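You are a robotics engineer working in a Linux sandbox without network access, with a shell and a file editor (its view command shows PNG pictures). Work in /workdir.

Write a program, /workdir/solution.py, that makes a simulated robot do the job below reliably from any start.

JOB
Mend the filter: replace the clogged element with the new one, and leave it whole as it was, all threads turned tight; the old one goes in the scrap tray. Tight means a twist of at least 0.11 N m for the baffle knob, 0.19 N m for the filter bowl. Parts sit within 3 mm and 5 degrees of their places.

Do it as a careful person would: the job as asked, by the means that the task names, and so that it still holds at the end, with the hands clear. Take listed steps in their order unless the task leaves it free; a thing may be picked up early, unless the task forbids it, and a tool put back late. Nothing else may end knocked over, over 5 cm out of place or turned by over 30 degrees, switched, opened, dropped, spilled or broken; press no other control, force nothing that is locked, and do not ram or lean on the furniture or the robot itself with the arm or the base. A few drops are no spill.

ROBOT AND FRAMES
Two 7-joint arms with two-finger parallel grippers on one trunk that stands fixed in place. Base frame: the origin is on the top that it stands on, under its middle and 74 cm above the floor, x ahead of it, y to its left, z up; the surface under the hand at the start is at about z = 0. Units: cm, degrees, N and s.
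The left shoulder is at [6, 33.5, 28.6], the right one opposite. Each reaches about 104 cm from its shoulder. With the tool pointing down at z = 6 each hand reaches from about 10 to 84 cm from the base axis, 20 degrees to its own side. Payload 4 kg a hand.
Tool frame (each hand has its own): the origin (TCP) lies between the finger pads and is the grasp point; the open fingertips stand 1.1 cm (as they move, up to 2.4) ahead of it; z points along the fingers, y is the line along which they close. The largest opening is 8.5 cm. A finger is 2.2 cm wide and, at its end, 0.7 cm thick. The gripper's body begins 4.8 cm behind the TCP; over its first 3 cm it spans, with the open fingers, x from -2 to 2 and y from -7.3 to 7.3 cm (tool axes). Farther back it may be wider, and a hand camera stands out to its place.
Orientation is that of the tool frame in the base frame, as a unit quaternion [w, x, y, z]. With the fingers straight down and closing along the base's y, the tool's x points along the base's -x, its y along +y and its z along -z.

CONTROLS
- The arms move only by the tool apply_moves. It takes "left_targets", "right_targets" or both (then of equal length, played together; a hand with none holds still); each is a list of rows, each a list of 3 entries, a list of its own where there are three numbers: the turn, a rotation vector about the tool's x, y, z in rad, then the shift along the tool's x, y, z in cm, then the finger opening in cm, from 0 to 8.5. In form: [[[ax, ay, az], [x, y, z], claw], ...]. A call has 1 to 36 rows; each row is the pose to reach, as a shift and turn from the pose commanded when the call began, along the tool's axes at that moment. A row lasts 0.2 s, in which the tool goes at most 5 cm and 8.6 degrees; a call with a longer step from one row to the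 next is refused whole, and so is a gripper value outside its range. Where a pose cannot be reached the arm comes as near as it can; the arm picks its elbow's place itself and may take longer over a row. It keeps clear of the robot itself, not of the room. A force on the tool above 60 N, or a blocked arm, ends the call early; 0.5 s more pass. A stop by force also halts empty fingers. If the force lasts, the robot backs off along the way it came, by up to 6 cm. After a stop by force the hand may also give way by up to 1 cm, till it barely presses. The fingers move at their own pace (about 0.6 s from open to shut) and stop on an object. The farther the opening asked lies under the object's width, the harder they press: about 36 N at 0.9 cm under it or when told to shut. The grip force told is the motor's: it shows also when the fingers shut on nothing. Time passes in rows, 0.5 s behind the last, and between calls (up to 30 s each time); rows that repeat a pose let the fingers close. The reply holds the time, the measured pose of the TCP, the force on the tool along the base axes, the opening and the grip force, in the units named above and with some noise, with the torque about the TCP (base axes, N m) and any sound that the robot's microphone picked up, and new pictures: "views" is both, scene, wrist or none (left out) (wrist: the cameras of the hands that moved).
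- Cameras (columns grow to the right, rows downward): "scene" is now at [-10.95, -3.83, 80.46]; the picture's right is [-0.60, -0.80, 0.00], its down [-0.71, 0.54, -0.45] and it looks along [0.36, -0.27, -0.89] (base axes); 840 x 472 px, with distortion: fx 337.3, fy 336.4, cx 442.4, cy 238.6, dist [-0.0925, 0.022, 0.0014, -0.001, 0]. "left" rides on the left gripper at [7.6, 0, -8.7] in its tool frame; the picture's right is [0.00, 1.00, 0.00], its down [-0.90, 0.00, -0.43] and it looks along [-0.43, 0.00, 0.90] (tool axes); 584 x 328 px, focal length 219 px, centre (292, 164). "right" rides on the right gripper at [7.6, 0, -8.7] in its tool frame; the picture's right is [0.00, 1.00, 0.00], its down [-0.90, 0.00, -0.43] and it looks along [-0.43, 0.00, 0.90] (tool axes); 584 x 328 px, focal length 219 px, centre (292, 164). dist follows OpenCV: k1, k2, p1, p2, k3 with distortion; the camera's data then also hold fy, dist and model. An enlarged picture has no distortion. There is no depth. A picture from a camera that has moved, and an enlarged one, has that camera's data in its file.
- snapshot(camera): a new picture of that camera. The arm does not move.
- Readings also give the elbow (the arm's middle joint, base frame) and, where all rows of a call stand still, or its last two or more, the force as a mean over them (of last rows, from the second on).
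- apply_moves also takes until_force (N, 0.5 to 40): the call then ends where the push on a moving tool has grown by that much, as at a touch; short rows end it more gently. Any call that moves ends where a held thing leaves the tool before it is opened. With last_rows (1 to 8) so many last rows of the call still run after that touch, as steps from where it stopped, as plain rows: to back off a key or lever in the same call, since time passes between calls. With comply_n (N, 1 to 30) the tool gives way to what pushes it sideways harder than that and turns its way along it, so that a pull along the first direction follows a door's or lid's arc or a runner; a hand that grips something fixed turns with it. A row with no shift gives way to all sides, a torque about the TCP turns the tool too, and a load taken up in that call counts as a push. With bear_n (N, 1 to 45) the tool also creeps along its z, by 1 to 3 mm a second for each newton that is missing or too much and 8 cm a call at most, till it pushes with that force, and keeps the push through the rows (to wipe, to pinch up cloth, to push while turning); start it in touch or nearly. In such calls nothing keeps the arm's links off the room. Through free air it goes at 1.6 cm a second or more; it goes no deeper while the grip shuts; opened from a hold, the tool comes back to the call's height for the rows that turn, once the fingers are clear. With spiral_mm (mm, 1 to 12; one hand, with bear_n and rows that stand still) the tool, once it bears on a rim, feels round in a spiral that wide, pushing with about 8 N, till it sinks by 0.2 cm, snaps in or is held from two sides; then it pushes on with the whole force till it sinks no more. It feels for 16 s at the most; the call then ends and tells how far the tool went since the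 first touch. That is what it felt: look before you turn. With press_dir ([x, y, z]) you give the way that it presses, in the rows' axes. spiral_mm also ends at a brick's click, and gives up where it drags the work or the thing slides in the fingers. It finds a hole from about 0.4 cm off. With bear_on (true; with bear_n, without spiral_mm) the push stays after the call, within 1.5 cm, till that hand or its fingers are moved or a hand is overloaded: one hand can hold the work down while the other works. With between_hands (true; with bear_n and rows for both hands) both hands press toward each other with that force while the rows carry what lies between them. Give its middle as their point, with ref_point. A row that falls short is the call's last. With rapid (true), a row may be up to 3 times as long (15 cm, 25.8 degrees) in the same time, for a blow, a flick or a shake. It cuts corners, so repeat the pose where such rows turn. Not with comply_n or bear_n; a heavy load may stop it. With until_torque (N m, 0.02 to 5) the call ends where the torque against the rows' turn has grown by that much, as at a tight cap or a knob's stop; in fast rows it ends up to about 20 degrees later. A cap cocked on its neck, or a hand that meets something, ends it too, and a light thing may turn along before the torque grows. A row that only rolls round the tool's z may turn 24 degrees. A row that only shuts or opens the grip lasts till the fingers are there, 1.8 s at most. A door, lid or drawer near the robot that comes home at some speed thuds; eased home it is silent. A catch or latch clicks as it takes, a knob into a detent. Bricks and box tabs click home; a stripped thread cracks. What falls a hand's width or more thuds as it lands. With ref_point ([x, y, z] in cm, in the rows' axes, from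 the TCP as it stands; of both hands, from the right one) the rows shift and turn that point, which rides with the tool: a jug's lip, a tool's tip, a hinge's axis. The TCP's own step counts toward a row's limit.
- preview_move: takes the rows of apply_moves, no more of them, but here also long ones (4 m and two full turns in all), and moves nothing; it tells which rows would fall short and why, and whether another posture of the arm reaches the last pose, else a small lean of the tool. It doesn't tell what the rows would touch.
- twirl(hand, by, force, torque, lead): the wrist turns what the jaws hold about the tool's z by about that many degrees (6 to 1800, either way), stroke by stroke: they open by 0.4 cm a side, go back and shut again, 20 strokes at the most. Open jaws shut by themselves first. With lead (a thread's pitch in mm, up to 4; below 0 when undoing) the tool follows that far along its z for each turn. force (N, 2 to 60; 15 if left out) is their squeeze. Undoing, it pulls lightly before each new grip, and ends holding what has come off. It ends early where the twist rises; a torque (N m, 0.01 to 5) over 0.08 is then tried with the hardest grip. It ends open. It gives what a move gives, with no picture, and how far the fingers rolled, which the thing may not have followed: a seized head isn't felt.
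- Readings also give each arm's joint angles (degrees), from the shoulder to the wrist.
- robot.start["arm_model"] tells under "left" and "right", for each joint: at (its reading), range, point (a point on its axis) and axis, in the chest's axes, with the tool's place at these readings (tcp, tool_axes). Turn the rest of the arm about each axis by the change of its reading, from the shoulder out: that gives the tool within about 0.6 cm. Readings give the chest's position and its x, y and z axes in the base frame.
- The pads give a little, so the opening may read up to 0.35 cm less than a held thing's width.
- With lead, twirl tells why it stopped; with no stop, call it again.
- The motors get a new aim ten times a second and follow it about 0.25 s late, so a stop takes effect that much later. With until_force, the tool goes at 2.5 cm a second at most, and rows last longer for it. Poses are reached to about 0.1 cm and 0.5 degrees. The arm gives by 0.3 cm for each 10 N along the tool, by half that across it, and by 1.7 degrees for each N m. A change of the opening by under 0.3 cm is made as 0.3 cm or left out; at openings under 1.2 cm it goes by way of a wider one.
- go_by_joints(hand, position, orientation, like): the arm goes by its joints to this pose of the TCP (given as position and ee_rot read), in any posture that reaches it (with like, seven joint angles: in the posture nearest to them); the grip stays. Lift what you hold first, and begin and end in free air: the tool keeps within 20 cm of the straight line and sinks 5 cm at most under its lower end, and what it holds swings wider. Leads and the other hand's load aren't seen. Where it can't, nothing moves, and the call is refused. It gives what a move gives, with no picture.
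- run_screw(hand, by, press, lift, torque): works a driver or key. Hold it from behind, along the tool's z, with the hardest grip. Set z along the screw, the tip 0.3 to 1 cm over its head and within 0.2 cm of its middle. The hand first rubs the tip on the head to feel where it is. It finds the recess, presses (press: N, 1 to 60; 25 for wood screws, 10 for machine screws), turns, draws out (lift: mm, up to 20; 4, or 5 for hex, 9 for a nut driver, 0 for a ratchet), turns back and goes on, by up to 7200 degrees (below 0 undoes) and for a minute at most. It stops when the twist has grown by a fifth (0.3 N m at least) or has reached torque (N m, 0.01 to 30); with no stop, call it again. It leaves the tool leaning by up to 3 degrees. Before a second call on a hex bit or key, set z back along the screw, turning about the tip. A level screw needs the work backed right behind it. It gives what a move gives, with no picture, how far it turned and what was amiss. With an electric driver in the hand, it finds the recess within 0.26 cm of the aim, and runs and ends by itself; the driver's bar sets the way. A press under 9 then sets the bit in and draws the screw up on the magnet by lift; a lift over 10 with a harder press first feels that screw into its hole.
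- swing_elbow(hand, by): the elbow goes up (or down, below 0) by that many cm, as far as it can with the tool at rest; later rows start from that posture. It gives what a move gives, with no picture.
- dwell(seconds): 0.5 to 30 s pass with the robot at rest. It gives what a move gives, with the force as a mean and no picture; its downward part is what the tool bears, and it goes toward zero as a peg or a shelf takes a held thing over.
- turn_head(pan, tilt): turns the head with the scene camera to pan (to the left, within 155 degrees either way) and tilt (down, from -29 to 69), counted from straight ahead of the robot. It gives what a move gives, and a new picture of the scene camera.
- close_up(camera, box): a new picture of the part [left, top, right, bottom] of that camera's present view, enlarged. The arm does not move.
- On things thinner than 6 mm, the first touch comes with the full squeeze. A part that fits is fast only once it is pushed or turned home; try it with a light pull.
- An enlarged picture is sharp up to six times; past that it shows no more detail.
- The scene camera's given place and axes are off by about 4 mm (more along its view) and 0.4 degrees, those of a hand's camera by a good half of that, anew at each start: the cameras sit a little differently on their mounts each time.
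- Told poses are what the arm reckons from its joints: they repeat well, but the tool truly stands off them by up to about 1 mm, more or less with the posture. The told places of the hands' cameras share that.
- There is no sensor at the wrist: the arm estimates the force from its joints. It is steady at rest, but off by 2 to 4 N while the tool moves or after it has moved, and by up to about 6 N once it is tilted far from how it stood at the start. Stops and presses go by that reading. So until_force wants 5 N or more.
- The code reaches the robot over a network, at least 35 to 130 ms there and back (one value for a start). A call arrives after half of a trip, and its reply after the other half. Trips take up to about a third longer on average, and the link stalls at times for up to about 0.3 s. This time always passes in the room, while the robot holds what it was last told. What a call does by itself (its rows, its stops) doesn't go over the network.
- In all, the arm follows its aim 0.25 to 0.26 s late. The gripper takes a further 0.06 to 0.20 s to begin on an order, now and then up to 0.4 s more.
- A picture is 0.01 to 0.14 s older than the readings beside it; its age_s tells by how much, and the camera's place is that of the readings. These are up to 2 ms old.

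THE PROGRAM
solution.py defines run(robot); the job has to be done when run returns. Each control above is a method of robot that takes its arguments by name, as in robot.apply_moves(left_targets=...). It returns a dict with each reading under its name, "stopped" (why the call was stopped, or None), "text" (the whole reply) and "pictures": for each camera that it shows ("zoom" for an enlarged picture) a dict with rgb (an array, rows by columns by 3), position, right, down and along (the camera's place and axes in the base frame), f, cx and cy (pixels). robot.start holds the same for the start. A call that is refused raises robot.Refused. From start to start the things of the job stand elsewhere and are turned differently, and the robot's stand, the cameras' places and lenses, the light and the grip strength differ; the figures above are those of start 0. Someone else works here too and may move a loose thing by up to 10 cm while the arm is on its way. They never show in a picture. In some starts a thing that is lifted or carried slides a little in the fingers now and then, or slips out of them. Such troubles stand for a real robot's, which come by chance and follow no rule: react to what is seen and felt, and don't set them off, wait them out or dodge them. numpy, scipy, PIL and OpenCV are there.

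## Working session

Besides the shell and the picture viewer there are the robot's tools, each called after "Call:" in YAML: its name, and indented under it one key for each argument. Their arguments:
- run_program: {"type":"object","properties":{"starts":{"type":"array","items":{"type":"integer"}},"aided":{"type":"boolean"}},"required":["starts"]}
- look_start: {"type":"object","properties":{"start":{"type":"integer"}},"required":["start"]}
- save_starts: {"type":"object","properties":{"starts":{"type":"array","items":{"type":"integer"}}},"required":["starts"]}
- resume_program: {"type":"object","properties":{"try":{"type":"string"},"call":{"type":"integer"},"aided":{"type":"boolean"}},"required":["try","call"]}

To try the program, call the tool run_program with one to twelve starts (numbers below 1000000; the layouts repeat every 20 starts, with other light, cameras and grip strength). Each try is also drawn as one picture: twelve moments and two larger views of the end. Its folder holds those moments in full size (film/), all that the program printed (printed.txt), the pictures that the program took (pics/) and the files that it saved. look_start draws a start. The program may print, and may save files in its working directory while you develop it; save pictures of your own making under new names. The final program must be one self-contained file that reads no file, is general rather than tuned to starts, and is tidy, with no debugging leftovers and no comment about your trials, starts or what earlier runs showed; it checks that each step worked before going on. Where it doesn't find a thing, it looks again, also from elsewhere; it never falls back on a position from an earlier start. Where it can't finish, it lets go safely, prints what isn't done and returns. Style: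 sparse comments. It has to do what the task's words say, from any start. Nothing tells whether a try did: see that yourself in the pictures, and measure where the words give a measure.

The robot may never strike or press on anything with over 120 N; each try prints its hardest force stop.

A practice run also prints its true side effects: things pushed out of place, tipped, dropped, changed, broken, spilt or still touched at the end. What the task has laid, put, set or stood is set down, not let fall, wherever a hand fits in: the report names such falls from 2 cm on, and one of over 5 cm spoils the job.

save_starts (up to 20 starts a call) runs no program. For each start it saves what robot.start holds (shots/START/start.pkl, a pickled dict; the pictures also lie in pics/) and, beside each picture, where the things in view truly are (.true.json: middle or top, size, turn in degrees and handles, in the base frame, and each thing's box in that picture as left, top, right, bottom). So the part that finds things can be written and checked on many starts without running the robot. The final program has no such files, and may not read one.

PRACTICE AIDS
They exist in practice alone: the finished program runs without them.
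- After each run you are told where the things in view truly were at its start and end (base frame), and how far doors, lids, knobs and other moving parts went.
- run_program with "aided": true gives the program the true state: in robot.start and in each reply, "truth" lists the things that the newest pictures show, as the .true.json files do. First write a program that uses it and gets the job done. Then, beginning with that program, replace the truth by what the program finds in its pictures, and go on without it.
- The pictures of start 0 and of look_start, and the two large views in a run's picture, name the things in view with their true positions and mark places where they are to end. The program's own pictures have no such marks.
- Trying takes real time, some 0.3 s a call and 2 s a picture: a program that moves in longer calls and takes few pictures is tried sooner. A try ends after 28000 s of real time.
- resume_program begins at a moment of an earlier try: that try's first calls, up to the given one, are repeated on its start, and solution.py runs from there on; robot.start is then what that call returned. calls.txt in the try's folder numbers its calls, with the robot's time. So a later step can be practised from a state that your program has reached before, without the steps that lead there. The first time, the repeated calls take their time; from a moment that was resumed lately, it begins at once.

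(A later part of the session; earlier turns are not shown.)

```bash
cd /workdir && sed -n 1,420p src/ctl.py
```

```text
def attitude(yaw, lean):
    return Rotation.from_euler('ZY', [yaw, 180 + lean], degrees=True).as_matrix()


class Aim(NamedTuple):
    """A pose of the tool and an opening. The yaw is not wrapped; a positive lean raises the hand's camera."""
    x: float
    y: float
    z: float
    yaw: float
    lean: float
    grip: float

    @property
    def point(self):
        return np.array(self[:3])

    @property
    def rotation(self):
        return attitude(self.yaw, self.lean)

    def but(self, **changes):
        return self._replace(**changes)

    def raised(self, height):
        return self.but(z=self.z + height)

    def swung(self, angle, axis):
        """Turned about the upright line through a point."""
        arm = (self.point[:2] - axis) @ [1, 1j] * np.exp(1j * np.radians(angle))
        return self.but(x=axis[0] + arm.real, y=axis[1] + arm.imag, yaw=self.yaw + angle)


class Arm:
    """Moves one hand through aims given in the base frame, and minds what it holds."""

    def __init__(self, robot, hand):
        self.robot, self.hand = robot, hand
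        self.side = 1 if hand == 'left' else -1
        self.shoulder = np.array([6.0, 33.5 * self.side, 28.6])
        self.reading = robot.start
        self.sounds = ''
        self.load = None  # the part carried
        self.hold = None  # its pose in the tool frame
        self.sync(8.5)

    def read(self, name):
        return np.array(self.reading[f'{self.hand}_{name}'], float)

    @property
    def position(self):
        return self.read('position')

    @property
    def rotation(self):
        return Rotation.from_quat(np.roll(self.read('ee_rot'), -1)).as_matrix()

    @property
    def gripping(self):
        return self.read('finger_force') > 6

    @property
    def load_pose(self):
        return Pose(self.position + self.rotation @ self.hold.foot, self.rotation @ self.hold.axis)

    def note_load(self, part, pose):
        between_pads = self.rotation * [1, 0, 1]
        self.load = part
        self.hold = Pose((pose.foot - self.position) @ between_pads, unit(pose.axis @ between_pads))

    def middle_yaw(self, point):
        """The yaw that leaves the last joint near the middle of its range."""
        return np.degrees(np.arctan2(point[1] - self.shoulder[1], point[0] - self.shoulder[0])) + 170 * self.side

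    def sync(self, grip):
        """Take the measured pose for the commanded one."""
        self.commanded = rotation = self.rotation
        yaw = np.degrees(np.arctan2(-rotation[0, 1], rotation[1, 1]))
        leaned = attitude(yaw, 0).T @ rotation
        rough = self.middle_yaw(self.position) - self.side * self.read('joint angles')[6]
        yaw += 360 * round((rough - yaw) / 360)
        self.aim = Aim(*self.position, yaw, np.degrees(np.arctan2(leaned[0, 2], leaned[2, 2])), grip)

    def path(self, aims, step, turn):
        rows, start = [], self.aim
        for aim in aims:
            change = np.subtract(aim, start)
            only_rolls = not change[[0, 1, 2, 4]].any() and aim.lean == 0
            most_turn = max(turn, 23) if only_rolls else turn
            count = int(np.ceil(max(np.linalg.norm(change[:3]) / step, np.hypot(*change[3:5]) / most_turn, 1)))
            rows += [Aim(*row[:5], aim.grip) for row in np.linspace(start, aim, count + 1)[1:]]
            start = aim
        return rows

    def targets(self, rows):
        return {f'{self.hand}_targets': [[Rotation.from_matrix(self.commanded.T @ row.rotation).as_rotvec().tolist(),
                                          ((row.point - self.aim.point) @ self.commanded).tolist(),
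                                          float(row.grip)] for row in rows]}

    def reaches(self, aims):
        return 'fall short' not in self.robot.preview_move(**self.targets(self.path(aims, 15, 45)))['text']

    def move(self, *aims, step=4.5, **options):
        """Go through the aims. Returns whether the move was stopped."""
        rows = self.path(aims, step, 8)
        while rows:
            batch, rows = rows[:36], rows[36:]
            self.reading = reply = self.robot.apply_moves(**self.targets(batch), views='none', **options)
            self.sounds += ' '.join(line for line in reply['text'].splitlines() if 'heard' in line)
            self.aim, self.commanded = batch[-1], batch[-1].rotation
            if reply['stopped'] or 'short' in reply['text'] or 'bear_n' in options:
                self.sync(self.aim.grip)
                break
        if self.load and not self.gripping:
            self.load = None
            raise Retry('it slipped out of the fingers')
        return bool(self.reading['stopped'])

    def go(self, *aims, **options):
        """A move through free air, which has to arrive."""
        if self.move(*aims, **options) or np.linalg.norm(self.position - aims[-1].point) > 1:
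            raise Retry('the hand did not get there')

    def lower(self, goal, force, step, due=-np.inf):
        """Go down to the goal or to a touch, and tell whether there was one.

        A touch above the height where one is due counts only if it repeats.
        """
        touches = []
        while self.move(goal, step=step, until_force=force):
            z = self.position[2]
            if z < due or len(touches) > 3 or any(abs(z - earlier) < 0.25 for earlier in touches):
                return True
            touches.append(z)
            self.move(goal.but(z=z + 0.5))
        return False

    def follows_pull(self):
        """Whether what is gripped comes along with a light pull."""
        z = self.position[2]
        self.move(self.aim.but(z=z + 0.35))
        return self.position[2] - z > 0.18

    def go_by_joints(self, aim, like):
        quaternion = np.roll(Rotation.from_matrix(aim.rotation).as_quat(), 1)
        self.reading = self.robot.go_by_joints(hand=self.hand, position=aim.point.tolist(),
                                               orientation=quaternion.tolist(), like=like)
        self.sync(self.aim.grip)

    def gaps(self, aim, columns):
        """Sideways and upward gaps from discs that stand for the hand and its load to upright columns."""
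        half = aim.grip / 2
        finger = [(-0.65, half + 0.4, TIPS, 0.6), (0.65, half + 0.4, TIPS, 0.6), (0, half + 1.1, -1, 1.3),
                  (0, half / 2 + 3.4, -3.5, 1.9)]
        discs = [(x, side * y, z, r) for x, y, z, r in finger for side in (-1, 1)]
        discs += [(0, 0, -5, 2), (0, 0, -8, 4.2), (0, 0, -16, 4.8), (0, 0, -24, 4.8), (0, 0, -31, 5),
                  (7.6, 0, -7.2, 3), (5, 0, -15, 4.8)]
        if self.load:
            discs += [(*self.hold.point(z), self.load.radius) for z in np.linspace(0, self.load.top, 3)]
        discs = np.array(discs)
        centres, radii = aim.point + discs[:, :3] @ aim.rotation.T, discs[:, 3:]
        lowest = centres[:, 2:] - radii * abs(np.sin(np.radians(aim.lean)))
        return cdist(centres[:, :2], columns[:, :2]) - radii, lowest - columns[:, 2]


def frame(picture, points):
    """The box of a picture that holds these points."""
    local = (points - picture['position']) @ np.transpose([picture[axis] for axis in ('right', 'down', 'along')])
    pixels = [picture['cx'], picture['cy']] + picture['f'] * local[:, :2] / np.maximum(local[:, 2:], 1)
    return np.clip([pixels.min(0), pixels.max(0)], 0, np.shape(picture['rgb'])[1::-1]).astype(int).ravel().tolist()


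class Eyes:
    """The head's camera and that of the working hand."""

    def __init__(self, arm):
        self.arm, self.robot = arm, arm.robot
        self.first_picture, self.first_tool = self.robot.start['pictures'][arm.hand], (arm.position, arm.rotation)
        self.shift = np.zeros(3)  # of the hand's camera from its told place, in tool axes
        self.bench_box = self.scene_table = self.hand_table = None

    def face_bench(self):
        picture = self.robot.turn_head(pan=0, tilt=66)['pictures']['scene']
        self.bench_box = frame(picture, grid([-2, 52], [-38, 38], [0]))

    def scene(self):
        picture = self.robot.close_up(camera='scene', box=self.bench_box)['pictures']['zoom']
        view = View(picture, table=self.scene_table)
        self.scene_table = view.table
        return view

    def wide(self):
        picture = self.robot.snapshot(camera=self.arm.hand)['pictures'][self.arm.hand]
        view = View(picture, self.arm.rotation @ self.shift, self.hand_table)
        self.hand_table = view.table
        return view

    def close(self, points):
        position, rotation = self.first_tool
        box = frame(self.first_picture, position + (points - self.arm.position) @ self.arm.rotation @ rotation.T)
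        picture = self.robot.close_up(camera=self.arm.hand, box=box)['pictures']['zoom']
        return View(picture, self.arm.rotation @ self.shift, self.hand_table)


class Bench:
    """What stands on the table, as far as the pictures have shown it."""
    XS, YS = np.arange(-6, 66), np.arange(-48, 49)
    CELLS = grid(XS, YS)
    AREA = grid(np.arange(2, 52, 0.4), np.arange(-36, 36, 0.4))

    def __init__(self):
        self.bare = np.zeros(len(self.CELLS), bool)  # in the newest pictures
        self.charted = self.bare.copy()  # once seen bare, or under a known thing
        self.axis = None
        self.stack = {part: part.seat for part in (OLD, KNOB, BOWL, GUARD)}
        self.loose = {}
        self.tray, self.tray_seen = None, False

    @property
    def top(self):
        return max([STUD_TOP] + [foot + part.top for part, foot in self.stack.items()])

    def depth(self, cells):
        """For each cell, how far inside the given ones it lies."""
        return ndimage.distance_transform_edt(cells.reshape(len(self.XS), -1)).ravel()

    def under(self, part, margin):
        return cdist(self.CELLS, outline(part, self.loose[part])[:, :2]).min(1) < margin

    def chart(self, views):
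        self.bare = np.zeros_like(self.bare)
        for view in views:
            table = view.sample(view.mask('table'), on_level(self.CELLS, 0))
            table *= apart(self.CELLS, view.eye) < 1.6 * view.eye[2]
            self.bare |= ndimage.median_filter(table.reshape(len(self.XS), -1), 3).ravel() > 0.5
        self.charted |= self.bare

    def update(self, views):
        """Take in new pictures, the most exact one first, and follow things that have been moved."""
        self.chart(views)
        tray = next((tray for tray in (find_tray(view, self.AREA) for view in views) if tray.score > 0.72), None)
        self.tray, self.tray_seen = tray or self.tray, tray is not None
        if self.tray_seen:
            self.charted |= tray.outside(self.CELLS) < 2.5
        for part, pose in self.loose.items():
            if self.bare[apart(self.CELLS, pose.point(part.height / 2)).argmin()]:
                self.loose[part] = next((guess for guess in self.guesses(part, views, pose) if guess.score > 0.5), pose)

    def guesses(self, part, views, known):
        """Likely poses of a loose part, the best first."""
        taken = [self.axis, np.zeros(2)] + [pose.foot for other, pose in self.loose.items() if other is not part]
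        area = self.AREA[np.all([apart(self.AREA, place) > 4 for place in taken], 0)]
        found = [pose for view in views for pose in find_patches(view, part, area, (0,))]
        for pose in found if known else []:
            pose.score -= 0.015 * min(apart(pose.foot, known.foot), 20)
        found.sort(key=lambda pose: -pose.score)
        return [pose for k, pose in enumerate(found) if all(apart(pose.foot, other.foot) > 3 for other in found[:k])]

    def columns(self, without=None):
        """Tops of upright columns that the hand has to keep off. What is not known is taken to be tall."""
        unknown = self.depth(~self.charted)
        heights = np.minimum(5 + 2 * unknown, 27) * (unknown > 0)
        for place, reach, height in ((np.zeros(2), 10, 3.5), (self.axis, 9.5, 4.8)):
            heights = np.where(apart(self.CELLS, place) < reach, np.minimum(heights, height), heights)
        for part in self.loose:
            heights[self.under(part, 3)] = 0
        columns = [np.c_[self.CELLS, heights][heights > 0], [[*self.axis, STUD_TOP]]]
        columns += [outline(part, Pose(np.r_[self.axis, foot], UP)) for part, foot in self.stack.items()]
        columns += [outline(part, pose) for part, pose in self.loose.items() if part is not without]
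        if self.tray:
            columns.append(on_level(self.AREA[np.abs(self.tray.outside(self.AREA) + 0.2) < 0.2], TRAY_SIZE[2]))
        return np.concatenate(columns)

    def free_spot(self, shoulder):
        """A roomy place near the filter where the hand can stand upright."""
        room = self.depth(self.bare)
        for part, pose in self.loose.items():
            room = np.minimum(room, apart(self.CELLS, pose.foot) - part.radius)
        distance = apart(self.CELLS, self.axis)
        room *= (distance > 11) & (self.CELLS[:, 0] > 11) & (apart(self.CELLS, shoulder) > 30)
        best = np.argmax(np.minimum(room, 9) - 0.1 * distance)
        if room[best] < 4.5:
            raise Retry('there is no room to put it down')
        return self.CELLS[best].astype(float)


class Job:
    def __init__(self, robot):
        self.robot = robot
        self.arm = Arm(robot, 'right')
        self.eyes = Eyes(self.arm)
        self.bench = Bench()
        self.stroke = None  # least and greatest yaw for turning a part on the filter
        self.guard_yaw = 0.0  # at which the held guard faces as it first did

    # Getting about

    def route(self, goal):
        """Up, across and down to the goal, over whatever stands between."""
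        start = self.arm.aim
        z = max(start.z, goal.z)
        length = max(apart(start, goal) / 2, np.hypot(start.yaw - goal.yaw, start.lean - goal.lean) / 12)
        if length > 1:
            columns = self.bench.columns()
            for aim in np.linspace(start, goal, 2 + int(length)):
                beside, above = self.arm.gaps(Aim(*aim), columns)
                z = max(z, min(aim[2] + 2 - above[beside < 1.5].min(initial=np.inf), 34))
        return [start.but(z=z), goal.but(z=z), goal]

    def travel(self, goal):
        self.arm.go(*self.route(goal))

    def choose(self, aims, lean=0.0, without=None):
        """Of these low aims the best that can be reached: roomy, near the given lean and the usual yaw."""
        columns = self.bench.columns(without)

        def cost(aim):
            room = np.maximum(*self.arm.gaps(aim, columns)).min()
            return abs(aim.lean - lean) / 4 + abs(aim.yaw - WORK_YAW) / 60 - 6 * min(room, 1.8)

        def unfolded(aim):
            return np.linalg.norm(aim.point - 31 * aim.rotation[:, 2] - self.arm.shoulder) > 27
        aims = [aim for aim in aims if unfolded(aim) and abs(aim.yaw - self.arm.middle_yaw(aim)) < 155]
        for aim in sorted(aims, key=cost)[:40]:
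            if self.arm.reaches(self.route(aim.raised(10)) + [aim]):
                return aim
        raise Retry('the place is out of reach')

    def over_filter(self, z, yaw=WORK_YAW):
        return Aim(*self.bench.axis, z, yaw, 0, self.arm.aim.grip)

    def lookouts(self):
        grip = self.arm.aim.grip
        return ([self.over_filter(30, yaw) for yaw in (-240, -60)]
                + [Aim(x, y, 32, -180, 0, grip) for x, y in ((30, 0), (24, 16), (32, -18))])

    # Looking

    def survey(self):
        views = [self.eyes.wide(), self.eyes.scene()]
        self.bench.update(views)
        return views

    def prepare(self):
        self.ready_arms()
        self.eyes.face_bench()
        scene = self.eyes.scene()
        self.bench.chart([scene])
        rough, score = find_filter(scene, self.bench.AREA)
        places = [rough] * bool(score > 0.3) + [(24, -4), (24, 10), (30, -14)]
        for place in places:
            self.arm.go(Aim(*place, 32, -240, 0, 8.5))
            view = self.eyes.wide()
            self.bench.chart([view])
            self.bench.axis, score = find_filter(view, self.bench.AREA)
            if score > 0.3 and self.calibrate():
                break
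        else:
            raise Unfinished('the filter cannot be found')
        guesses = self.bench.guesses(NEW, self.survey() + [view, scene], None)
        if guesses:
            self.bench.loose[NEW] = guesses[0]
        self.measure_stroke()

    def ready_arms(self):
        """Move the left hand aside, and give the right arm a posture that leaves its wrist free to roll."""
        left, arm = Arm(self.robot, 'left'), self.arm
        aside = Aim(36, 42, 41, left.middle_yaw((36, 42)) - min(left.read('joint angles')[6], 140), 0, 8.5)
        left.move(left.aim.but(z=max(left.aim.z, 36)), aside)
        arm.move(arm.aim.but(x=min(arm.aim.x, 38), z=42))
        for place in ((36, -14, 38), (40, -20, 42), (32, -8, 44)):
            try:
                return arm.go_by_joints(Aim(*place, WORK_YAW, 0, 8.5), like=[10, 10, -30, 90, 8, 80, -20])
            except self.robot.Refused:
                continue
        raise Unfinished('the right arm cannot take its working posture')

    def calibrate(self):
        """Sight the guard from opposite sides. That gives the filter's axis and the hand camera's true place."""
        arm, foot = self.arm, np.r_[self.bench.axis, GUARD.seat]
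        matrix, values = [0.05 * np.eye(5)[2:]], [np.zeros(3)]
        for yaw in (-240, -60):
            aim = Aim(*foot[:2], GUARD.seat + GUARD.top + HOVER, yaw, 0, 8.5)
            arm.go(aim.but(z=arm.aim.z, yaw=arm.aim.yaw), aim.but(z=arm.aim.z), aim)
            guess = Pose(foot, UP)
            view = self.eyes.close(outline(GUARD, guess, 1.8))
            ray, across = unit(guess.point(GUARD.top) - view.eye), view.axes[0]
            pose = fit(view, GUARD, guess, [(across, 1.6, 0.08, 0), (np.cross(ray, across), 1.6, 0.08, 0), (ray, 1, 0.25, 0)])
            if not shows(view, GUARD, pose):
                arm.go(aim.but(z=32))
                return False
            trust = np.eye(3) - 0.75 * np.outer(ray, ray)
            matrix.append(trust @ np.c_[-X, -Y, arm.rotation])
            values.append(trust @ (GUARD.seat * UP - pose.foot))
            foot = np.r_[pose.foot[:2], GUARD.seat]
        solution = np.linalg.lstsq(np.concatenate(matrix), np.concatenate(values), rcond=None)[0]
        self.bench.axis, self.eyes.shift = solution[:2], solution[2:]
        return True

    def measure_stroke(self):
        middle = self.arm.middle_yaw(self.bench.axis)

        def limit(way):
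            for span in range(160, 20, -20):
                aims = [self.over_filter(z, middle + way * turn) for z, turn in ((10, 0), (10, span + 10), (18, span + 10))]
                if self.arm.reaches(aims):
                    return middle + way * span
            return middle + way * 20
        self.stroke = limit(-1), limit(1)

    def height_on_filter(self, part):
        """The height of the part's foot on the filter, or None if it isn't there."""
        self.travel(self.over_filter(max(part.seat + part.top, STUD_TOP - 1) + HOVER).but(grip=part.width + 2.2))
        guess = Pose(np.r_[self.bench.axis, part.seat + 0.7], UP)
        view = self.eyes.close(outline(part, guess, 1.2))
        pose = fit(view, part, guess, [(UP, 1.1, 0.06, 0), (view.axes[0], 0.2, 0.06, 0)])
        return pose.foot[2] if shows(view, part, pose) else None
```

```bash
cd /workdir && sed -n 421,1000p src/ctl.py; cat dev/logger.py
```

```text
    def locate(self, part):
        """Find a loose part and end hovering over it."""
        known = self.bench.loose.get(part)
        for vantage in ([self.grip_aim(part, known).but(z=16)] if known else []) + self.lookouts():
            self.travel(vantage)
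            for guess in (self.bench.guesses(part, self.survey(), known) + [known] * bool(known))[:3]:
                pose = self.examine(part, guess)
                if pose:
                    return pose
        raise Unfinished(f'the {part.name} cannot be found')

    def examine(self, part, guess):
        """Look closely at a place. Returns the part's pose if it is there."""
        for _ in range(3):
            self.bench.loose[part] = guess
            try:
                goal = self.grip_aim(part, guess)
            except Retry:
                return None
            self.travel(goal.but(z=part.top + HOVER))
            view = self.eyes.close(outline(part, guess, 2))
            pose = fit(view, part, guess, [(X, 1.6, 0.08, 0), (Y, 1.6, 0.08, 0)])
            if not shows(view, part, pose):
                return None
            if apart(pose.foot, guess.foot) < 1:
                self.bench.loose[part] = pose
                return pose
            guess = pose
        return None

    def inspect_load(self):
        """See how the part now lies in the fingers, between which it can slide and pivot."""
        arm, part = self.arm, self.arm.load
        expected, (forward, across, along) = arm.load_pose, arm.rotation.T
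        points = outline(part, expected, 1.0)
        view = self.eyes.close(np.r_[points, points - 2 * UP])
        stiff = part.height ** -0.5
        slides = [(forward, 0.9, 0.09, 0.2 * stiff), (along, 3, 0.12, 0.005), (across, 0, 0.06, 0)]
        pose = fit(view, part, expected, slides, [(across, 20, 4, 0.01 * stiff)], sides=False)
        if pose.score > 0.33:
            arm.note_load(part, pose)

    # Taking and putting down

    def attitudes(self, lean=0.0):
        return product(range(-330, 91, 15), lean + np.array([0, -12, 12, -25, 25]))

    def grip_aim(self, part, pose):
        aims = [Aim(*pose.point(part.grip_height), yaw, lean, part.width + 2.2) for yaw, lean in self.attitudes()]
        return self.choose(aims, without=part)

    def upright_lean(self):
        """The lean of the tool that stands its load upright."""
        return np.degrees(np.arctan2(self.arm.hold.axis[0], -self.arm.hold.axis[2]))

    def placing(self, xy, floor, yaw, lean):
        """The aim that rests the load at that height with its middle over xy."""
        rotation = attitude(yaw, lean)
        pose = Pose(rotation @ self.arm.hold.foot, rotation @ self.arm.hold.axis)
        heading = np.degrees(np.arctan2(pose.axis[1], pose.axis[0]))
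        foot = resting(self.arm.load, xy[None], pose.tilt, heading, floor)[0][0]
        return Aim(*(foot - pose.foot), yaw, lean, self.arm.aim.grip)

    def placing_aim(self, xy, floor):
        upright = self.upright_lean()
        return self.choose([self.placing(xy, floor, yaw, lean) for yaw, lean in self.attitudes(upright)], upright)

    def reach_down(self, goal):
        self.arm.go(goal.but(z=self.arm.aim.z))
        if self.arm.lower(goal, force=6, step=0.5):
            raise Retry('something is in the way of the fingers')

    def check_grip(self, part):
        if not self.arm.gripping or abs(self.arm.read('gripper_width') + 0.1 - part.width) > 0.4:
            raise Retry('the fingers did not close on it')

    def grasp(self, part, pose):
        self.arm.move(self.arm.aim.but(grip=part.squeeze))
        self.check_grip(part)
        self.arm.note_load(part, pose)
        if part is GUARD:
            self.guard_yaw += self.arm.aim.yaw

    def let_go(self, part):
        arm = self.arm
        if arm.load is GUARD:
            self.guard_yaw -= arm.aim.yaw
        arm.load = None
        eased = arm.aim.but(z=arm.position[2])
        arm.move(eased, eased.but(grip=part.width + 1.2))

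    def pick_up(self, part):
        arm, bench = self.arm, self.bench
        pose = self.locate(part)
        self.reach_down(Aim(*pose.point(part.grip_height), *arm.aim[3:]))
        self.grasp(part, pose)
        bench.charted |= bench.under(part, 3)
        del bench.loose[part]
        arm.go(arm.aim.raised(3), step=1)
        self.inspect_load()

    def set_down(self, xy, floor, yaw, lean):
        """Lower the load till it stands, let go and rise clear of it."""
        arm, part = self.arm, self.arm.load
        self.travel(self.placing(xy, floor + 3.5, yaw, lean))
        self.inspect_load()
        goal = self.placing(xy, floor, yaw, lean)
        arm.go(goal.but(z=arm.aim.z))
        arm.lower(goal.but(z=max(goal.z - 0.8, floor + TIPS - 0.2)), force=5, step=0.25, due=goal.z + 0.5)
        if arm.position[2] > goal.z + 1:
            raise Retry('something is in the way under it')
        self.let_go(part)
        self.bench.loose[part] = Pose(np.r_[xy, floor], UP)
        arm.go(arm.aim.but(z=floor + part.top + HOVER), step=1.5)

    def park(self, part):
        self.survey()
        spot = self.bench.free_spot(self.arm.shoulder)
        goal = self.placing_aim(spot, 0)
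        self.set_down(spot, 0, goal.yaw, goal.lean)
        self.examine(part, self.bench.loose[part]) or self.locate(part)

    def scrap(self, part):
        bench = self.bench
        for vantage in ([self.placing_aim(bench.tray.middle, TRAY_FLOOR).raised(8)] if bench.tray else []) + self.lookouts():
            self.travel(vantage)
            self.survey()
            if bench.tray_seen:
                break
        else:
            raise Unfinished('the scrap tray cannot be found')
        place = bench.tray.middle
        goal = self.placing_aim(place, TRAY_FLOOR)
        self.set_down(place, TRAY_FLOOR, goal.yaw, goal.lean)
        self.travel(self.arm.aim.raised(5))
        view = self.survey()[0]
        around = on_level(place + grid(np.linspace(-2, 2, 9), np.linspace(-2, 2, 9)), 2)
        if bench.tray.outside(place) > -1.5 or view.sample(view.mask('red'), around).mean() > 0.85:
            raise Retry('it is not in the tray')
        self.travel(self.over_filter(STUD_TOP + HOVER + 1))

    # Work on the filter

    def regrip(self, part, foot, yaw):
        """Open a little, roll to the yaw on the filter's axis, and grip again."""
        arm = self.arm
        eased = arm.aim.but(z=arm.position[2])
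        centred = self.over_filter(foot + part.grip_height, eased.yaw).but(grip=part.width + 1.2)
        rolled = centred.but(yaw=yaw)
        arm.move(eased, eased.but(grip=centred.grip), centred, rolled, rolled.but(grip=part.squeeze))
        self.check_grip(part)

    def take_off(self, part):
        arm, bench = self.arm, self.bench
        foot = bench.stack[part]
        hover = self.over_filter(bench.top + HOVER, self.stroke[0] if part.pitch else WORK_YAW).but(grip=part.width + 2.2)
        self.travel(hover)
        self.reach_down(hover.but(z=foot + part.grip_height))
        if part.pitch:
            self.unscrew(part)
        else:
            self.grasp(part, Pose(np.r_[bench.axis, foot], UP))
            if arm.move(arm.aim.raised(2.5), step=0.3, until_force=40):
                self.let_go(part)
                raise Retry('it does not come off')
        del bench.stack[part]
        arm.go(arm.aim.raised(bench.top + 2.5 - arm.load_pose.foot[2]), step=1.2)
        self.inspect_load()

    def unscrew(self, part):
        arm, (low, high) = self.arm, self.stroke
        rise = part.pitch * (high - low) / 360
        for foot in np.arange(self.bench.stack[part], part.seat + part.play + 4 * part.pitch, rise):
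            foot = min(foot, part.seat + part.play + 0.1)
            self.regrip(part, foot, low)
            gripped = arm.aim
            arm.move(gripped.but(yaw=high))
            if arm.follows_pull() and not arm.move(arm.aim.raised(0.8), step=0.15, until_force=7):
                arm.note_load(part, Pose(np.r_[self.bench.axis, foot + arm.position[2] - gripped.z], UP))
                return
        raise Retry('it does not come unscrewed')

    def put_on(self, part):
        """Lower the load over the stud or what is on it, till it rests there."""
        arm, bench = self.arm, self.bench
        yaw = self.stroke[1] if part.pitch else WORK_YAW
        if part is GUARD:
            yaw = np.clip(WORK_YAW + (self.guard_yaw - WORK_YAW + 180) % 360 - 180, *self.stroke)
        self.travel(self.placing(bench.axis, bench.top + 2.5, yaw, self.upright_lean()))
        self.inspect_load()
        poised = self.placing(bench.axis, bench.top + 0.6, yaw, self.upright_lean())
        arm.go(poised.but(z=arm.aim.z), poised, step=1)
        x, y = 2 * poised.point[:2] - arm.position[:2]
        seated = poised.but(x=x, y=y).raised(part.seat - bench.top - 0.6)
        due = seated.z + part.play + (0.25 if part.pitch else 0.2 * part.height)
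        arm.move(seated.but(z=poised.z))
        for _ in range(3):
            arm.lower(seated.raised(-0.5), force=5, step=0.2, due=due)
            if arm.position[2] < due:
                bench.stack[part] = part.seat + part.play
                return
            arm.move(arm.aim, arm.aim, bear_n=8, spiral_mm=4, press_dir=(-UP @ arm.commanded).tolist())
            seated = seated.but(x=arm.aim.x, y=arm.aim.y)
        raise Retry('it does not go on')

    def screw_on(self, part):
        """Turn the part down till the twist, over that of free turning, is surely enough."""
        arm, (low, high) = self.arm, self.stroke
        axis = arm.load_pose.foot[:2]
        pressed = arm.aim.raised(-0.2)
        arm.move(*[pressed.swung(-angle, axis) for angle in np.arange(0, min(high - low, 280), 8)], until_torque=0.35)
        turned = high - arm.aim.yaw
        self.let_go(part)
        idle, rising = [], []
        while turned < 360 * (part.play / part.pitch + 4):
            self.regrip(part, part.seat + max(0, part.play + part.pitch * (1 - turned / 360)), high)
            pressed = arm.aim.raised(-0.2)
            arm.move(pressed)
            idle = idle or self.feel_twist(pressed)
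            while arm.aim.yaw > low + 20:
                if not rising:
                    arm.move(pressed.but(yaw=arm.aim.yaw), pressed.but(yaw=low + 28), until_torque=0.3)
                twists = self.feel_twist(pressed)
                rise = np.mean(rising + twists) - np.median(idle)
                if rise < 0.8 * part.tight:
                    idle, rising = idle + twists, []
                    continue
                rising += twists
                if len(rising) >= 8 and rise - 0.18 / np.sqrt(len(rising)) > part.tight:
                    return self.let_go(part)
            turned += high - arm.aim.yaw
        raise Retry('it does not turn tight')

    def feel_twist(self, aim):
        twists = []
        for _ in range(4):
            self.arm.move(aim.but(yaw=self.arm.aim.yaw - 7))
            twists.append(self.arm.read('wrist_torque')[2])
        return twists

    def snap_on(self, part):
        """Press the guard home with the shut fingertips, beside the bowl's drain."""
        arm, bench = self.arm, self.bench
        self.let_go(part)
        if 'snap' in arm.sounds:
            return
        above = self.over_filter(bench.top + TIPS + 2.5, arm.aim.yaw)
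        x, y = bench.axis + 1.7 * above.rotation[:2, 1]
        tips = above.but(x=x, y=y, grip=0)
        arm.go(arm.aim.but(z=above.z), above, above.but(grip=0), tips, step=2)
        home = tips.but(z=part.seat + part.top + TIPS)
        arm.lower(home, force=6, step=0.3, due=home.z + 0.6)
        while 'snap' not in arm.sounds and arm.read('wrist_force')[2] < 42 and arm.aim.z > home.z - 1.8:
            arm.move(tips.but(z=arm.aim.z - 0.25))
        arm.go(tips)
        if 'snap' not in arm.sounds:
            hover = above.but(grip=part.width + 2.2)
            arm.go(hover)
            self.reach_down(hover.but(z=part.seat + part.grip_height))
            self.regrip(part, part.seat, hover.yaw)
            loose = arm.follows_pull()
            self.let_go(part)
            if loose:
                raise Retry('it has not snapped on')

    def mount(self, part):
        if abs(self.upright_lean()) > 20:
            self.park(part)
            raise Retry('it was askew in the fingers')
        self.arm.sounds = ''
        self.put_on(part)
        if part.pitch:
            self.screw_on(part)
        elif part is GUARD:
            self.snap_on(part)
        else:
            self.let_go(part)
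        foot = self.height_on_filter(part)
        if foot is None or foot > part.seat + 0.3:
            raise Retry('it is not on its seat')
        self.bench.stack[part] = part.seat

    def handle(self, part, action):
        """Take the part from wherever it is and do the action with it, trying again after a trouble."""
        troubled = False
        for _ in range(6):
            try:
                if troubled:
                    self.recover(part)
                if not self.arm.load:
                    (self.take_off if part in self.bench.stack else self.pick_up)(part)
                return action(part)
            except (Retry, self.robot.Refused) as trouble:
                print(f'The {part.name}: {trouble}.')
                troubled = True
        raise Unfinished(f'the {part.name} keeps giving trouble')

    def recover(self, part):
        """Back off, and see where the part is."""
        arm, bench = self.arm, self.bench
        at_filter = apart(arm.position, bench.axis) < 4
        if arm.load:
            bench.stack.pop(part, None)
            arm.move(arm.aim.raised(max(2, (bench.top if at_filter else 3) + 2.5 - arm.load_pose.foot[2])), step=1.2)
            return self.inspect_load()
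        if part not in bench.stack:
            bench.loose.setdefault(part, Pose(arm.position * [1, 1, 0], UP))
        self.let_go(part)
        arm.move(arm.aim.but(z=max(arm.aim.z, (part.seat if at_filter else 0) + part.top + HOVER + 1.5)), step=1.5)
        if at_filter:
            bench.stack.pop(part, None)
            bench.loose.pop(part, None)
            foot = self.height_on_filter(part)
            if foot is not None:
                bench.stack[part] = foot

    def withdraw(self):
        """Stand a held part on the table, and lift the hand clear."""
        for _ in range(3):
            try:
                if self.arm.load:
                    part = self.arm.load
                    self.recover(part)
                    self.park(part)
                clear = self.arm.aim.but(grip=min(self.arm.read('gripper_width') + 1.2, 8.5))
                self.arm.move(clear, clear.but(z=max(clear.z, 28)))
                return
            except (Retry, Unfinished, self.robot.Refused) as trouble:
                print(f'While letting go: {trouble}.')


def run(robot):
    job = Job(robot)
    steps = [('take off', GUARD, job.park), ('unscrew', BOWL, job.park), ('unscrew', KNOB, job.park),
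             ('scrap', OLD, job.scrap), ('put in', NEW, job.mount), ('screw on', KNOB, job.mount),
             ('screw on', BOWL, job.mount), ('put back', GUARD, job.mount)]
    try:
        job.prepare()
        while steps:
            job.handle(*steps[0][1:])
            del steps[0]
        print('The filter is mended.')
    except (Retry, Unfinished, robot.Refused) as reason:
        print(f'Stopped: {reason}. Not done:', ', '.join(f'{verb} the {part.name}' for verb, part, _ in steps) + '.')
    job.withdraw()


# ---- practice only ----
import pickle as _pk, time as _time, traceback as _tb, sys as _sys
np.set_printoptions(precision=2, suppress=True, linewidth=250)
_LOG = open('log.txt', 'w', buffering=1)
def _log(*a): print(*a, file=_LOG)
class _Spy:
    def __init__(s, r):
        s._r, s.start, s.Refused, s.n, s.last, s.truth = r, r.start, r.Refused, 0, r.start, {}
    def __getattr__(s, name):
        f = getattr(s._r, name)
        def call(**k):
            who = '/'.join(x.name for x in _tb.extract_stack()[-6:-1] if x.name not in ('move', 'go', 'handle', 'run', '_run', 'reaches', '<module>'))
            try: r = f(**k)
            except s.Refused as e:
                _log('REFUSED', name, who, e); raise
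            s.n += 1
            for t in r.get('truth') or []: s.truth[t['name']] = t
            opts = {a: b for a, b in k.items() if not a.endswith('targets') and a not in ('views', 'press_dir')}
            if name == 'preview_move':
                if 'fall short' in r['text']: _log(s.n, 'preview', who, r['text'][:130].replace('\n', ' '))
            elif name in ('snapshot', 'close_up'):
                L = s.last
                for c, p in r['pictures'].items():
                    _pk.dump(dict(pic=p, truth=r.get('truth'), p=np.array(L['right_position']), R=Rotation.from_quat(np.roll(L['right_ee_rot'], -1)).as_matrix(), w=L['right_gripper_width'], tag=who, cam=k['camera']), open(f'd{s.n:03d}.pkl', 'wb'))
                _log(s.n, name, who, opts)
            else:
                s.last = r
                R = Rotation.from_quat(np.roll(r['right_ee_rot'], -1)).as_matrix(); yaw = np.degrees(np.arctan2(-R[0, 1], R[1, 1]))
                ex = [x for x in r['text'].split('\n') if not x.startswith(('left_', 'right_', 'time', 'chest', 'head pan', 'right joints', 'left joints', 'stopped')) and x]
                _log(s.n, f"t={r['time']:.1f} {who} p={np.array(r['right_position'])} yaw={yaw:.0f} j7={r['right_joint angles'][6]:.0f} F={np.array(r['right_wrist_force'])} Tz={r['right_wrist_torque'][2]} w={r['right_gripper_width']} g={r['right_finger_force']}", opts or '', (r['stopped'] or '')[:110], *ex)
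            return r
        return call
_N = {'guard': 'bowl guard', 'bowl': 'filter bowl', 'knob': 'baffle knob'}
_fit, _run, _print = fit, run, print
def print(*a, **k):
    _print(*a, **k)
    if 'file' not in k: _print('PRINT', *a, file=_LOG)
def fit(view, part, pose, *a, **k):
    p = _fit(view, part, pose, *a, **k); t = _SPY.truth.get(_N.get(part.name, part.name))
    _log(f'   FIT {part.name} foot={p.foot} tilt={p.tilt:.1f} moved={p.foot - pose.foot} score={p.score:.2f} fill={fill_score(view, part, p.foot[None], p.axis[None])[0]:.2f}', t and f"err={p.point(part.top / 2) - t['centre']} ttilt={t['tilt']} tyaw={t['yaw']}")
    return p
_guesses, _update = Bench.guesses, Bench.update
def _g(s, part, *a, **k):
    g = _guesses(s, part, *a, **k); t = _SPY.truth.get(_N.get(part.name, part.name))
    _log('   GUESS', part.name, [(p.foot[:2].round(1).tolist(), int(p.tilt), round(float(p.score), 2)) for p in g[:4]], t and t['centre']); return g
def _u(s, views):
    _update(s, views); t = _SPY.truth.get('scrap tray')
    _log('   TRAY', s.tray_seen, s.tray and (s.tray.middle, round(float(s.tray.score), 2)), t and (t.get('centre') or t.get('top')))
Bench.guesses, Bench.update = _g, _u
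_handle = Job.handle
def _h(s, part, action):
    _log('==', part.name, action.__name__, 'stroke', s.stroke and np.array(s.stroke), 'axis', s.bench.axis, 'shift', s.eyes.shift)
    _pk.dump(dict(bench=s.bench.__dict__, stroke=s.stroke, shift=s.eyes.shift), open(f'state{_SPY.n:03d}.pk', 'wb')) if 0 else None
    return _handle(s, part, action)
Job.handle = _h
def run(robot):
    global _SPY
    _SPY = _Spy(robot)
    try: _run(_SPY)
    except Exception:
        _log(_tb.format_exc()); _print(_tb.format_exc()[-600:])
    _print('time', _SPY.last['time'])
```

```bash
cd /workdir && ls runs | tail -20; cat dev/tz.py; cat dev/mock.py; ls runs/012_start217 | head -20; grep -n "==" runs/012_start206/log.txt
```

```text
010_start110
010_start4
011_start100
011_start101
011_start102
011_start105
011_start106
011_start107
011_start108
011_start109
011_start111
011_start112
011_start115
011_start117
012_start200
012_start201
012_start203
012_start206
012_start207
012_start217
import sys,re
for f in sys.argv[1:]:
    print(f[5:18]); on=False; out=''
    for l in open(f):
        if l.startswith('=='):
            if on: print(out)
            on='mount' in l and ('knob' in l or 'bowl' in l); out='  '+l.split()[1]+': '
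        m=re.search(r'Tz=(\S+) w=(\S+) g=(\S+)',l)
        if on and m and 'screw_on' in l:
            t=round(float(m[1])*100); who=l.split()[2].split('/')[-1]
            out+={'feel_twist':f'{t} ','regrip':f'| G{t} ','let_go':f'OPEN{t} '}.get(who,f"({t}{'!' if 'stopped' in l else ''}) ")
        if on and 'FIT' in l and 'screw_on' in prev+prev2+prev3: out+=' z='+re.search(r'foot=\[(.*?)\]',l)[1].split()[2]+' g='+g
        if m and float(m[3])>5: g=m[3]
        prev3,prev2,prev=locals().get('prev2',''),locals().get('prev',''),l
"""Crude stand-in for the robot, vision stubbed: catches programming errors only."""
import sys,pickle,importlib.util,os,numpy as np
from scipy.spatial.transform import Rotation as Rot
os.makedirs('/tmp/mock',exist_ok=True); os.chdir('/tmp/mock')
spec=importlib.util.spec_from_file_location('sol','/workdir/solution.py'); S=importlib.util.module_from_spec(spec); sys.modules['sol']=S; spec.loader.exec_module(S)
UP=S.UP; seed=int(sys.argv[1]); SLIP=float(sys.argv[2]) if len(sys.argv)>2 else 0; rng=np.random.default_rng(seed)
AX=np.array([21.,-2.]); TRAY=S.Tray(np.array([31.,-19.]),-108.,0.9)
foot={p:np.r_[AX,p.seat] for p in (S.OLD,S.KNOB,S.BOWL,S.GUARD)}; foot[S.NEW]=np.array([12.,10,0]); fast={S.KNOB:1,S.BOWL:1,S.GUARD:1}
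class Refused(Exception): pass
class Robot:
    Refused=Refused
    def __init__(s):
        s.start=pickle.load(open('/workdir/shots/0/start.pkl','rb')); s.t=0; s.held=None; s.w=8.5; s.tz=0; s.f=0; s.calls=0
        s.P={h:np.array(s.start[h+'_position']) for h in ('left','right')}; s.R={h:Rot.from_quat(np.roll(s.start[h+'_ee_rot'],-1)).as_matrix() for h in s.P}; s.yaw=-150; s.dz=0
    def reply(s,stopped=None,text='',pics={}):
        r=dict(s.start); r.update(stopped=stopped,text=text,pictures=pics,time=s.t); s.calls+=1
        for h in s.P: r[h+'_position']=list(s.P[h]+[0,0,s.dz]); r[h+'_ee_rot']=list(np.roll(Rot.from_matrix(s.R[h]).as_quat(),1))
        p=s.P['right']; r['right_joint angles']=[0]*6+[s.yaw-(np.degrees(np.arctan2(p[1]+33.5,p[0]-6))-170)]
        r['right_gripper_width']=s.w; r['right_finger_force']=30 if s.held else 0; r['right_wrist_torque']=[0,0,round(s.tz+0.1+rng.normal()*0.07,2)]; r['right_wrist_force']=[0,0,s.f]
        return r
    def support(s,part):
        if S.apart(foot[part],AX)<1: return part.seat+part.play
        return 0.4 if TRAY.outside(foot[part][:2])<0 else 0
    def apply_moves(s,views,left_targets=None,right_targets=None,**o):
        h='left' if left_targets else 'right'; rows=left_targets or right_targets; P0,R0=s.P[h].copy(),s.R[h].copy(); s.t+=0.6; text=''; s.tz=0; s.f=0
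        assert 1<=len(rows)<=36
        for rv,sh,g in rows:
            p=P0+R0@sh; R=R0@Rot.from_rotvec(rv).as_matrix(); d=Rot.from_matrix(s.R[h].T@R).as_rotvec(degrees=True); dp=p-s.P[h]
            pure=np.linalg.norm(dp)<1e-3 and np.hypot(*d[:2])<0.01
            assert np.linalg.norm(dp)<=5 and np.linalg.norm(d)<=(24 if pure else 8.6) and 0<=g<=8.5,(dp,d,g)
            s.t+=max(0.2,np.linalg.norm(d)/65); s.P[h],s.R[h]=p,R
            if h=='left': continue
            dy=(Rot.from_matrix(R0.T@R).as_rotvec()*0)[2]+(s.R[h]@d)[2]; s.yaw+=dy; part=s.held
            if part and g>part.width:
                s.held=None; s.P[h]=p; s.dz=0
                if not fast.get(part):
                    drop=foot[part][2]-s.support(part); foot[part][2]-=drop
                    if drop>1: print('   DROP',part.name,drop)
            elif part:
                if fast.get(part):
                    if part.pitch:
                        foot[part][2]+=part.pitch*dy/360
                        if foot[part][2]<part.seat: foot[part][2]=part.seat; s.tz=0.35
                        if foot[part][2]>part.seat+part.play: fast[part]=0
                        if s.tz and 'until_torque' in o: return s.reply('torque')
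                    s.dz=foot[part][2]-s.off[2]-p[2]
                    if part is S.GUARD and s.dz<-0.7: fast[part]=0; text='heard: pop'
                    if fast[part] and s.dz<-0.3 and o.get('until_force',99)<10: s.P[h][2]+=s.dz; s.dz=0; return s.reply('force')
                if not fast.get(part):
                    foot[part]=p+s.off; s.dz=max(0,s.support(part)-foot[part][2]); foot[part][2]+=s.dz
                    if s.dz>0.1 and 'until_force' in o: s.P[h][2]+=s.dz; s.dz=0; return s.reply('force')
                    if s.dz>0 and part.pitch and dy<-1 and S.apart(foot[part],AX)<1: fast[part]=1; foot[part][2]-=0.001
                    if not s.dz and rng.random()<SLIP:
                        print('   SLIP',part.name); s.held=None; s.w=g
                        if S.apart(foot[part],AX)>1: foot[part][:2]+=rng.normal(size=2)*2
                        foot[part][2]=s.support(part); return s.reply('the held thing left the tool')
            else:
                near=[q for q in foot if S.apart(foot[q],p)<1 and foot[q][2]<p[2]-1<foot[q][2]+q.height+1 and g<q.width<s.w]
                if near: s.held=max(near,key=lambda q:q.width); s.off=foot[s.held]-p
                if g==0 and p[2]<14.7 and not fast[S.GUARD]: fast[S.GUARD]=1; foot[S.GUARD][2]=4.6; text='heard: snap'
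            s.w=s.held.width-0.1 if s.held else g
        return s.reply(text=text)
    def preview_move(s,right_targets): assert len(right_targets)<=36; return dict(text='every row is in reach')
    def go_by_joints(s,hand,position,orientation,like): s.P[hand]=np.array(position); s.R[hand]=Rot.from_quat(np.roll(orientation,-1)).as_matrix(); return s.reply()
    def turn_head(s,**k): return s.reply(pics=s.start['pictures'])
    def close_up(s,camera,box): assert box[2]>box[0] and box[3]>box[1],box; return s.reply(pics=dict(zoom=camera))
    def snapshot(s,camera): return s.reply(pics={camera:camera})
robot=Robot()
class View:
    def __init__(s,pic,shift=0,table=None):
        R=robot.R['right']; s.table=0; s.eye=robot.P['right']+R@[7.6,0,-8.7] if pic=='right' else np.array([-10,0,80.]); s.axes=np.array([R[:,1],R[:,0],R[:,2]])
    def mask(s,c): return c
    def sample(s,c,P,o=0):
        free=np.all([S.apart(P,foot[p])>p.radius for p in foot],0)
        return 1.0*free if c=='red' else 1.0*(free&(S.apart(P,AX)>6)&(TRAY.outside(P[:,:2])>0)&(P[:,0]<46)&(np.abs(P[:,1])<34))
S.View=View
def fit(view,part,pose,slides,*a,**k):
    ok=np.linalg.norm(foot[part]-pose.foot)<2.5; return S.Pose(foot[part].copy(),UP,0.7*ok)
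if hasattr(S,'_fit'): S._fit=fit; S.fill_score=lambda *a:[1]
else: S.fit=fit
S.shows=lambda v,p,pose:pose.score>0.4
S.find_patches=lambda v,part,area,tilts,**k:[S.Pose(foot[part]*[1,1,0]+[.3,.3,0],UP,0.8)] if foot[part][2]<1 else []
S.find_tray=lambda v,a:TRAY; S.find_filter=lambda v,a:(AX+0.5,0.9)
S.run(robot); print(robot.t,robot.calls,{p.name[:5]:(foot[p].round(2).tolist(),fast.get(p)) for p in foot})
calls.txt
d005.pkl
d007.pkl
d009.pkl
d011.pkl
d012.pkl
d013.pkl
d022.pkl
d023.pkl
d024.pkl
d027.pkl
d034.pkl
d049.pkl
d050.pkl
d051.pkl
d058.pkl
d065.pkl
d092.pkl
d093.pkl
d094.pkl
18:== guard park stroke [-277.   43.] axis [25.94 -7.04] shift [0.19 0.24 0.01]
40:== bowl park stroke [-277.   43.] axis [25.94 -7.04] shift [0.19 0.24 0.01]
72:== knob park stroke [-277.   43.] axis [25.94 -7.04] shift [0.19 0.24 0.01]
117:== clogged element scrap stroke [-277.   43.] axis [25.94 -7.04] shift [0.19 0.24 0.01]
142:== new element mount stroke [-277.   43.] axis [25.94 -7.04] shift [0.19 0.24 0.01]
169:== knob mount stroke [-277.   43.] axis [25.94 -7.04] shift [0.19 0.24 0.01]
248:== bowl mount stroke [-277.   43.] axis [25.94 -7.04] shift [0.19 0.24 0.01]
304:== guard mount stroke [-277.   43.] axis [25.94 -7.04] shift [0.19 0.24 0.01]
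```

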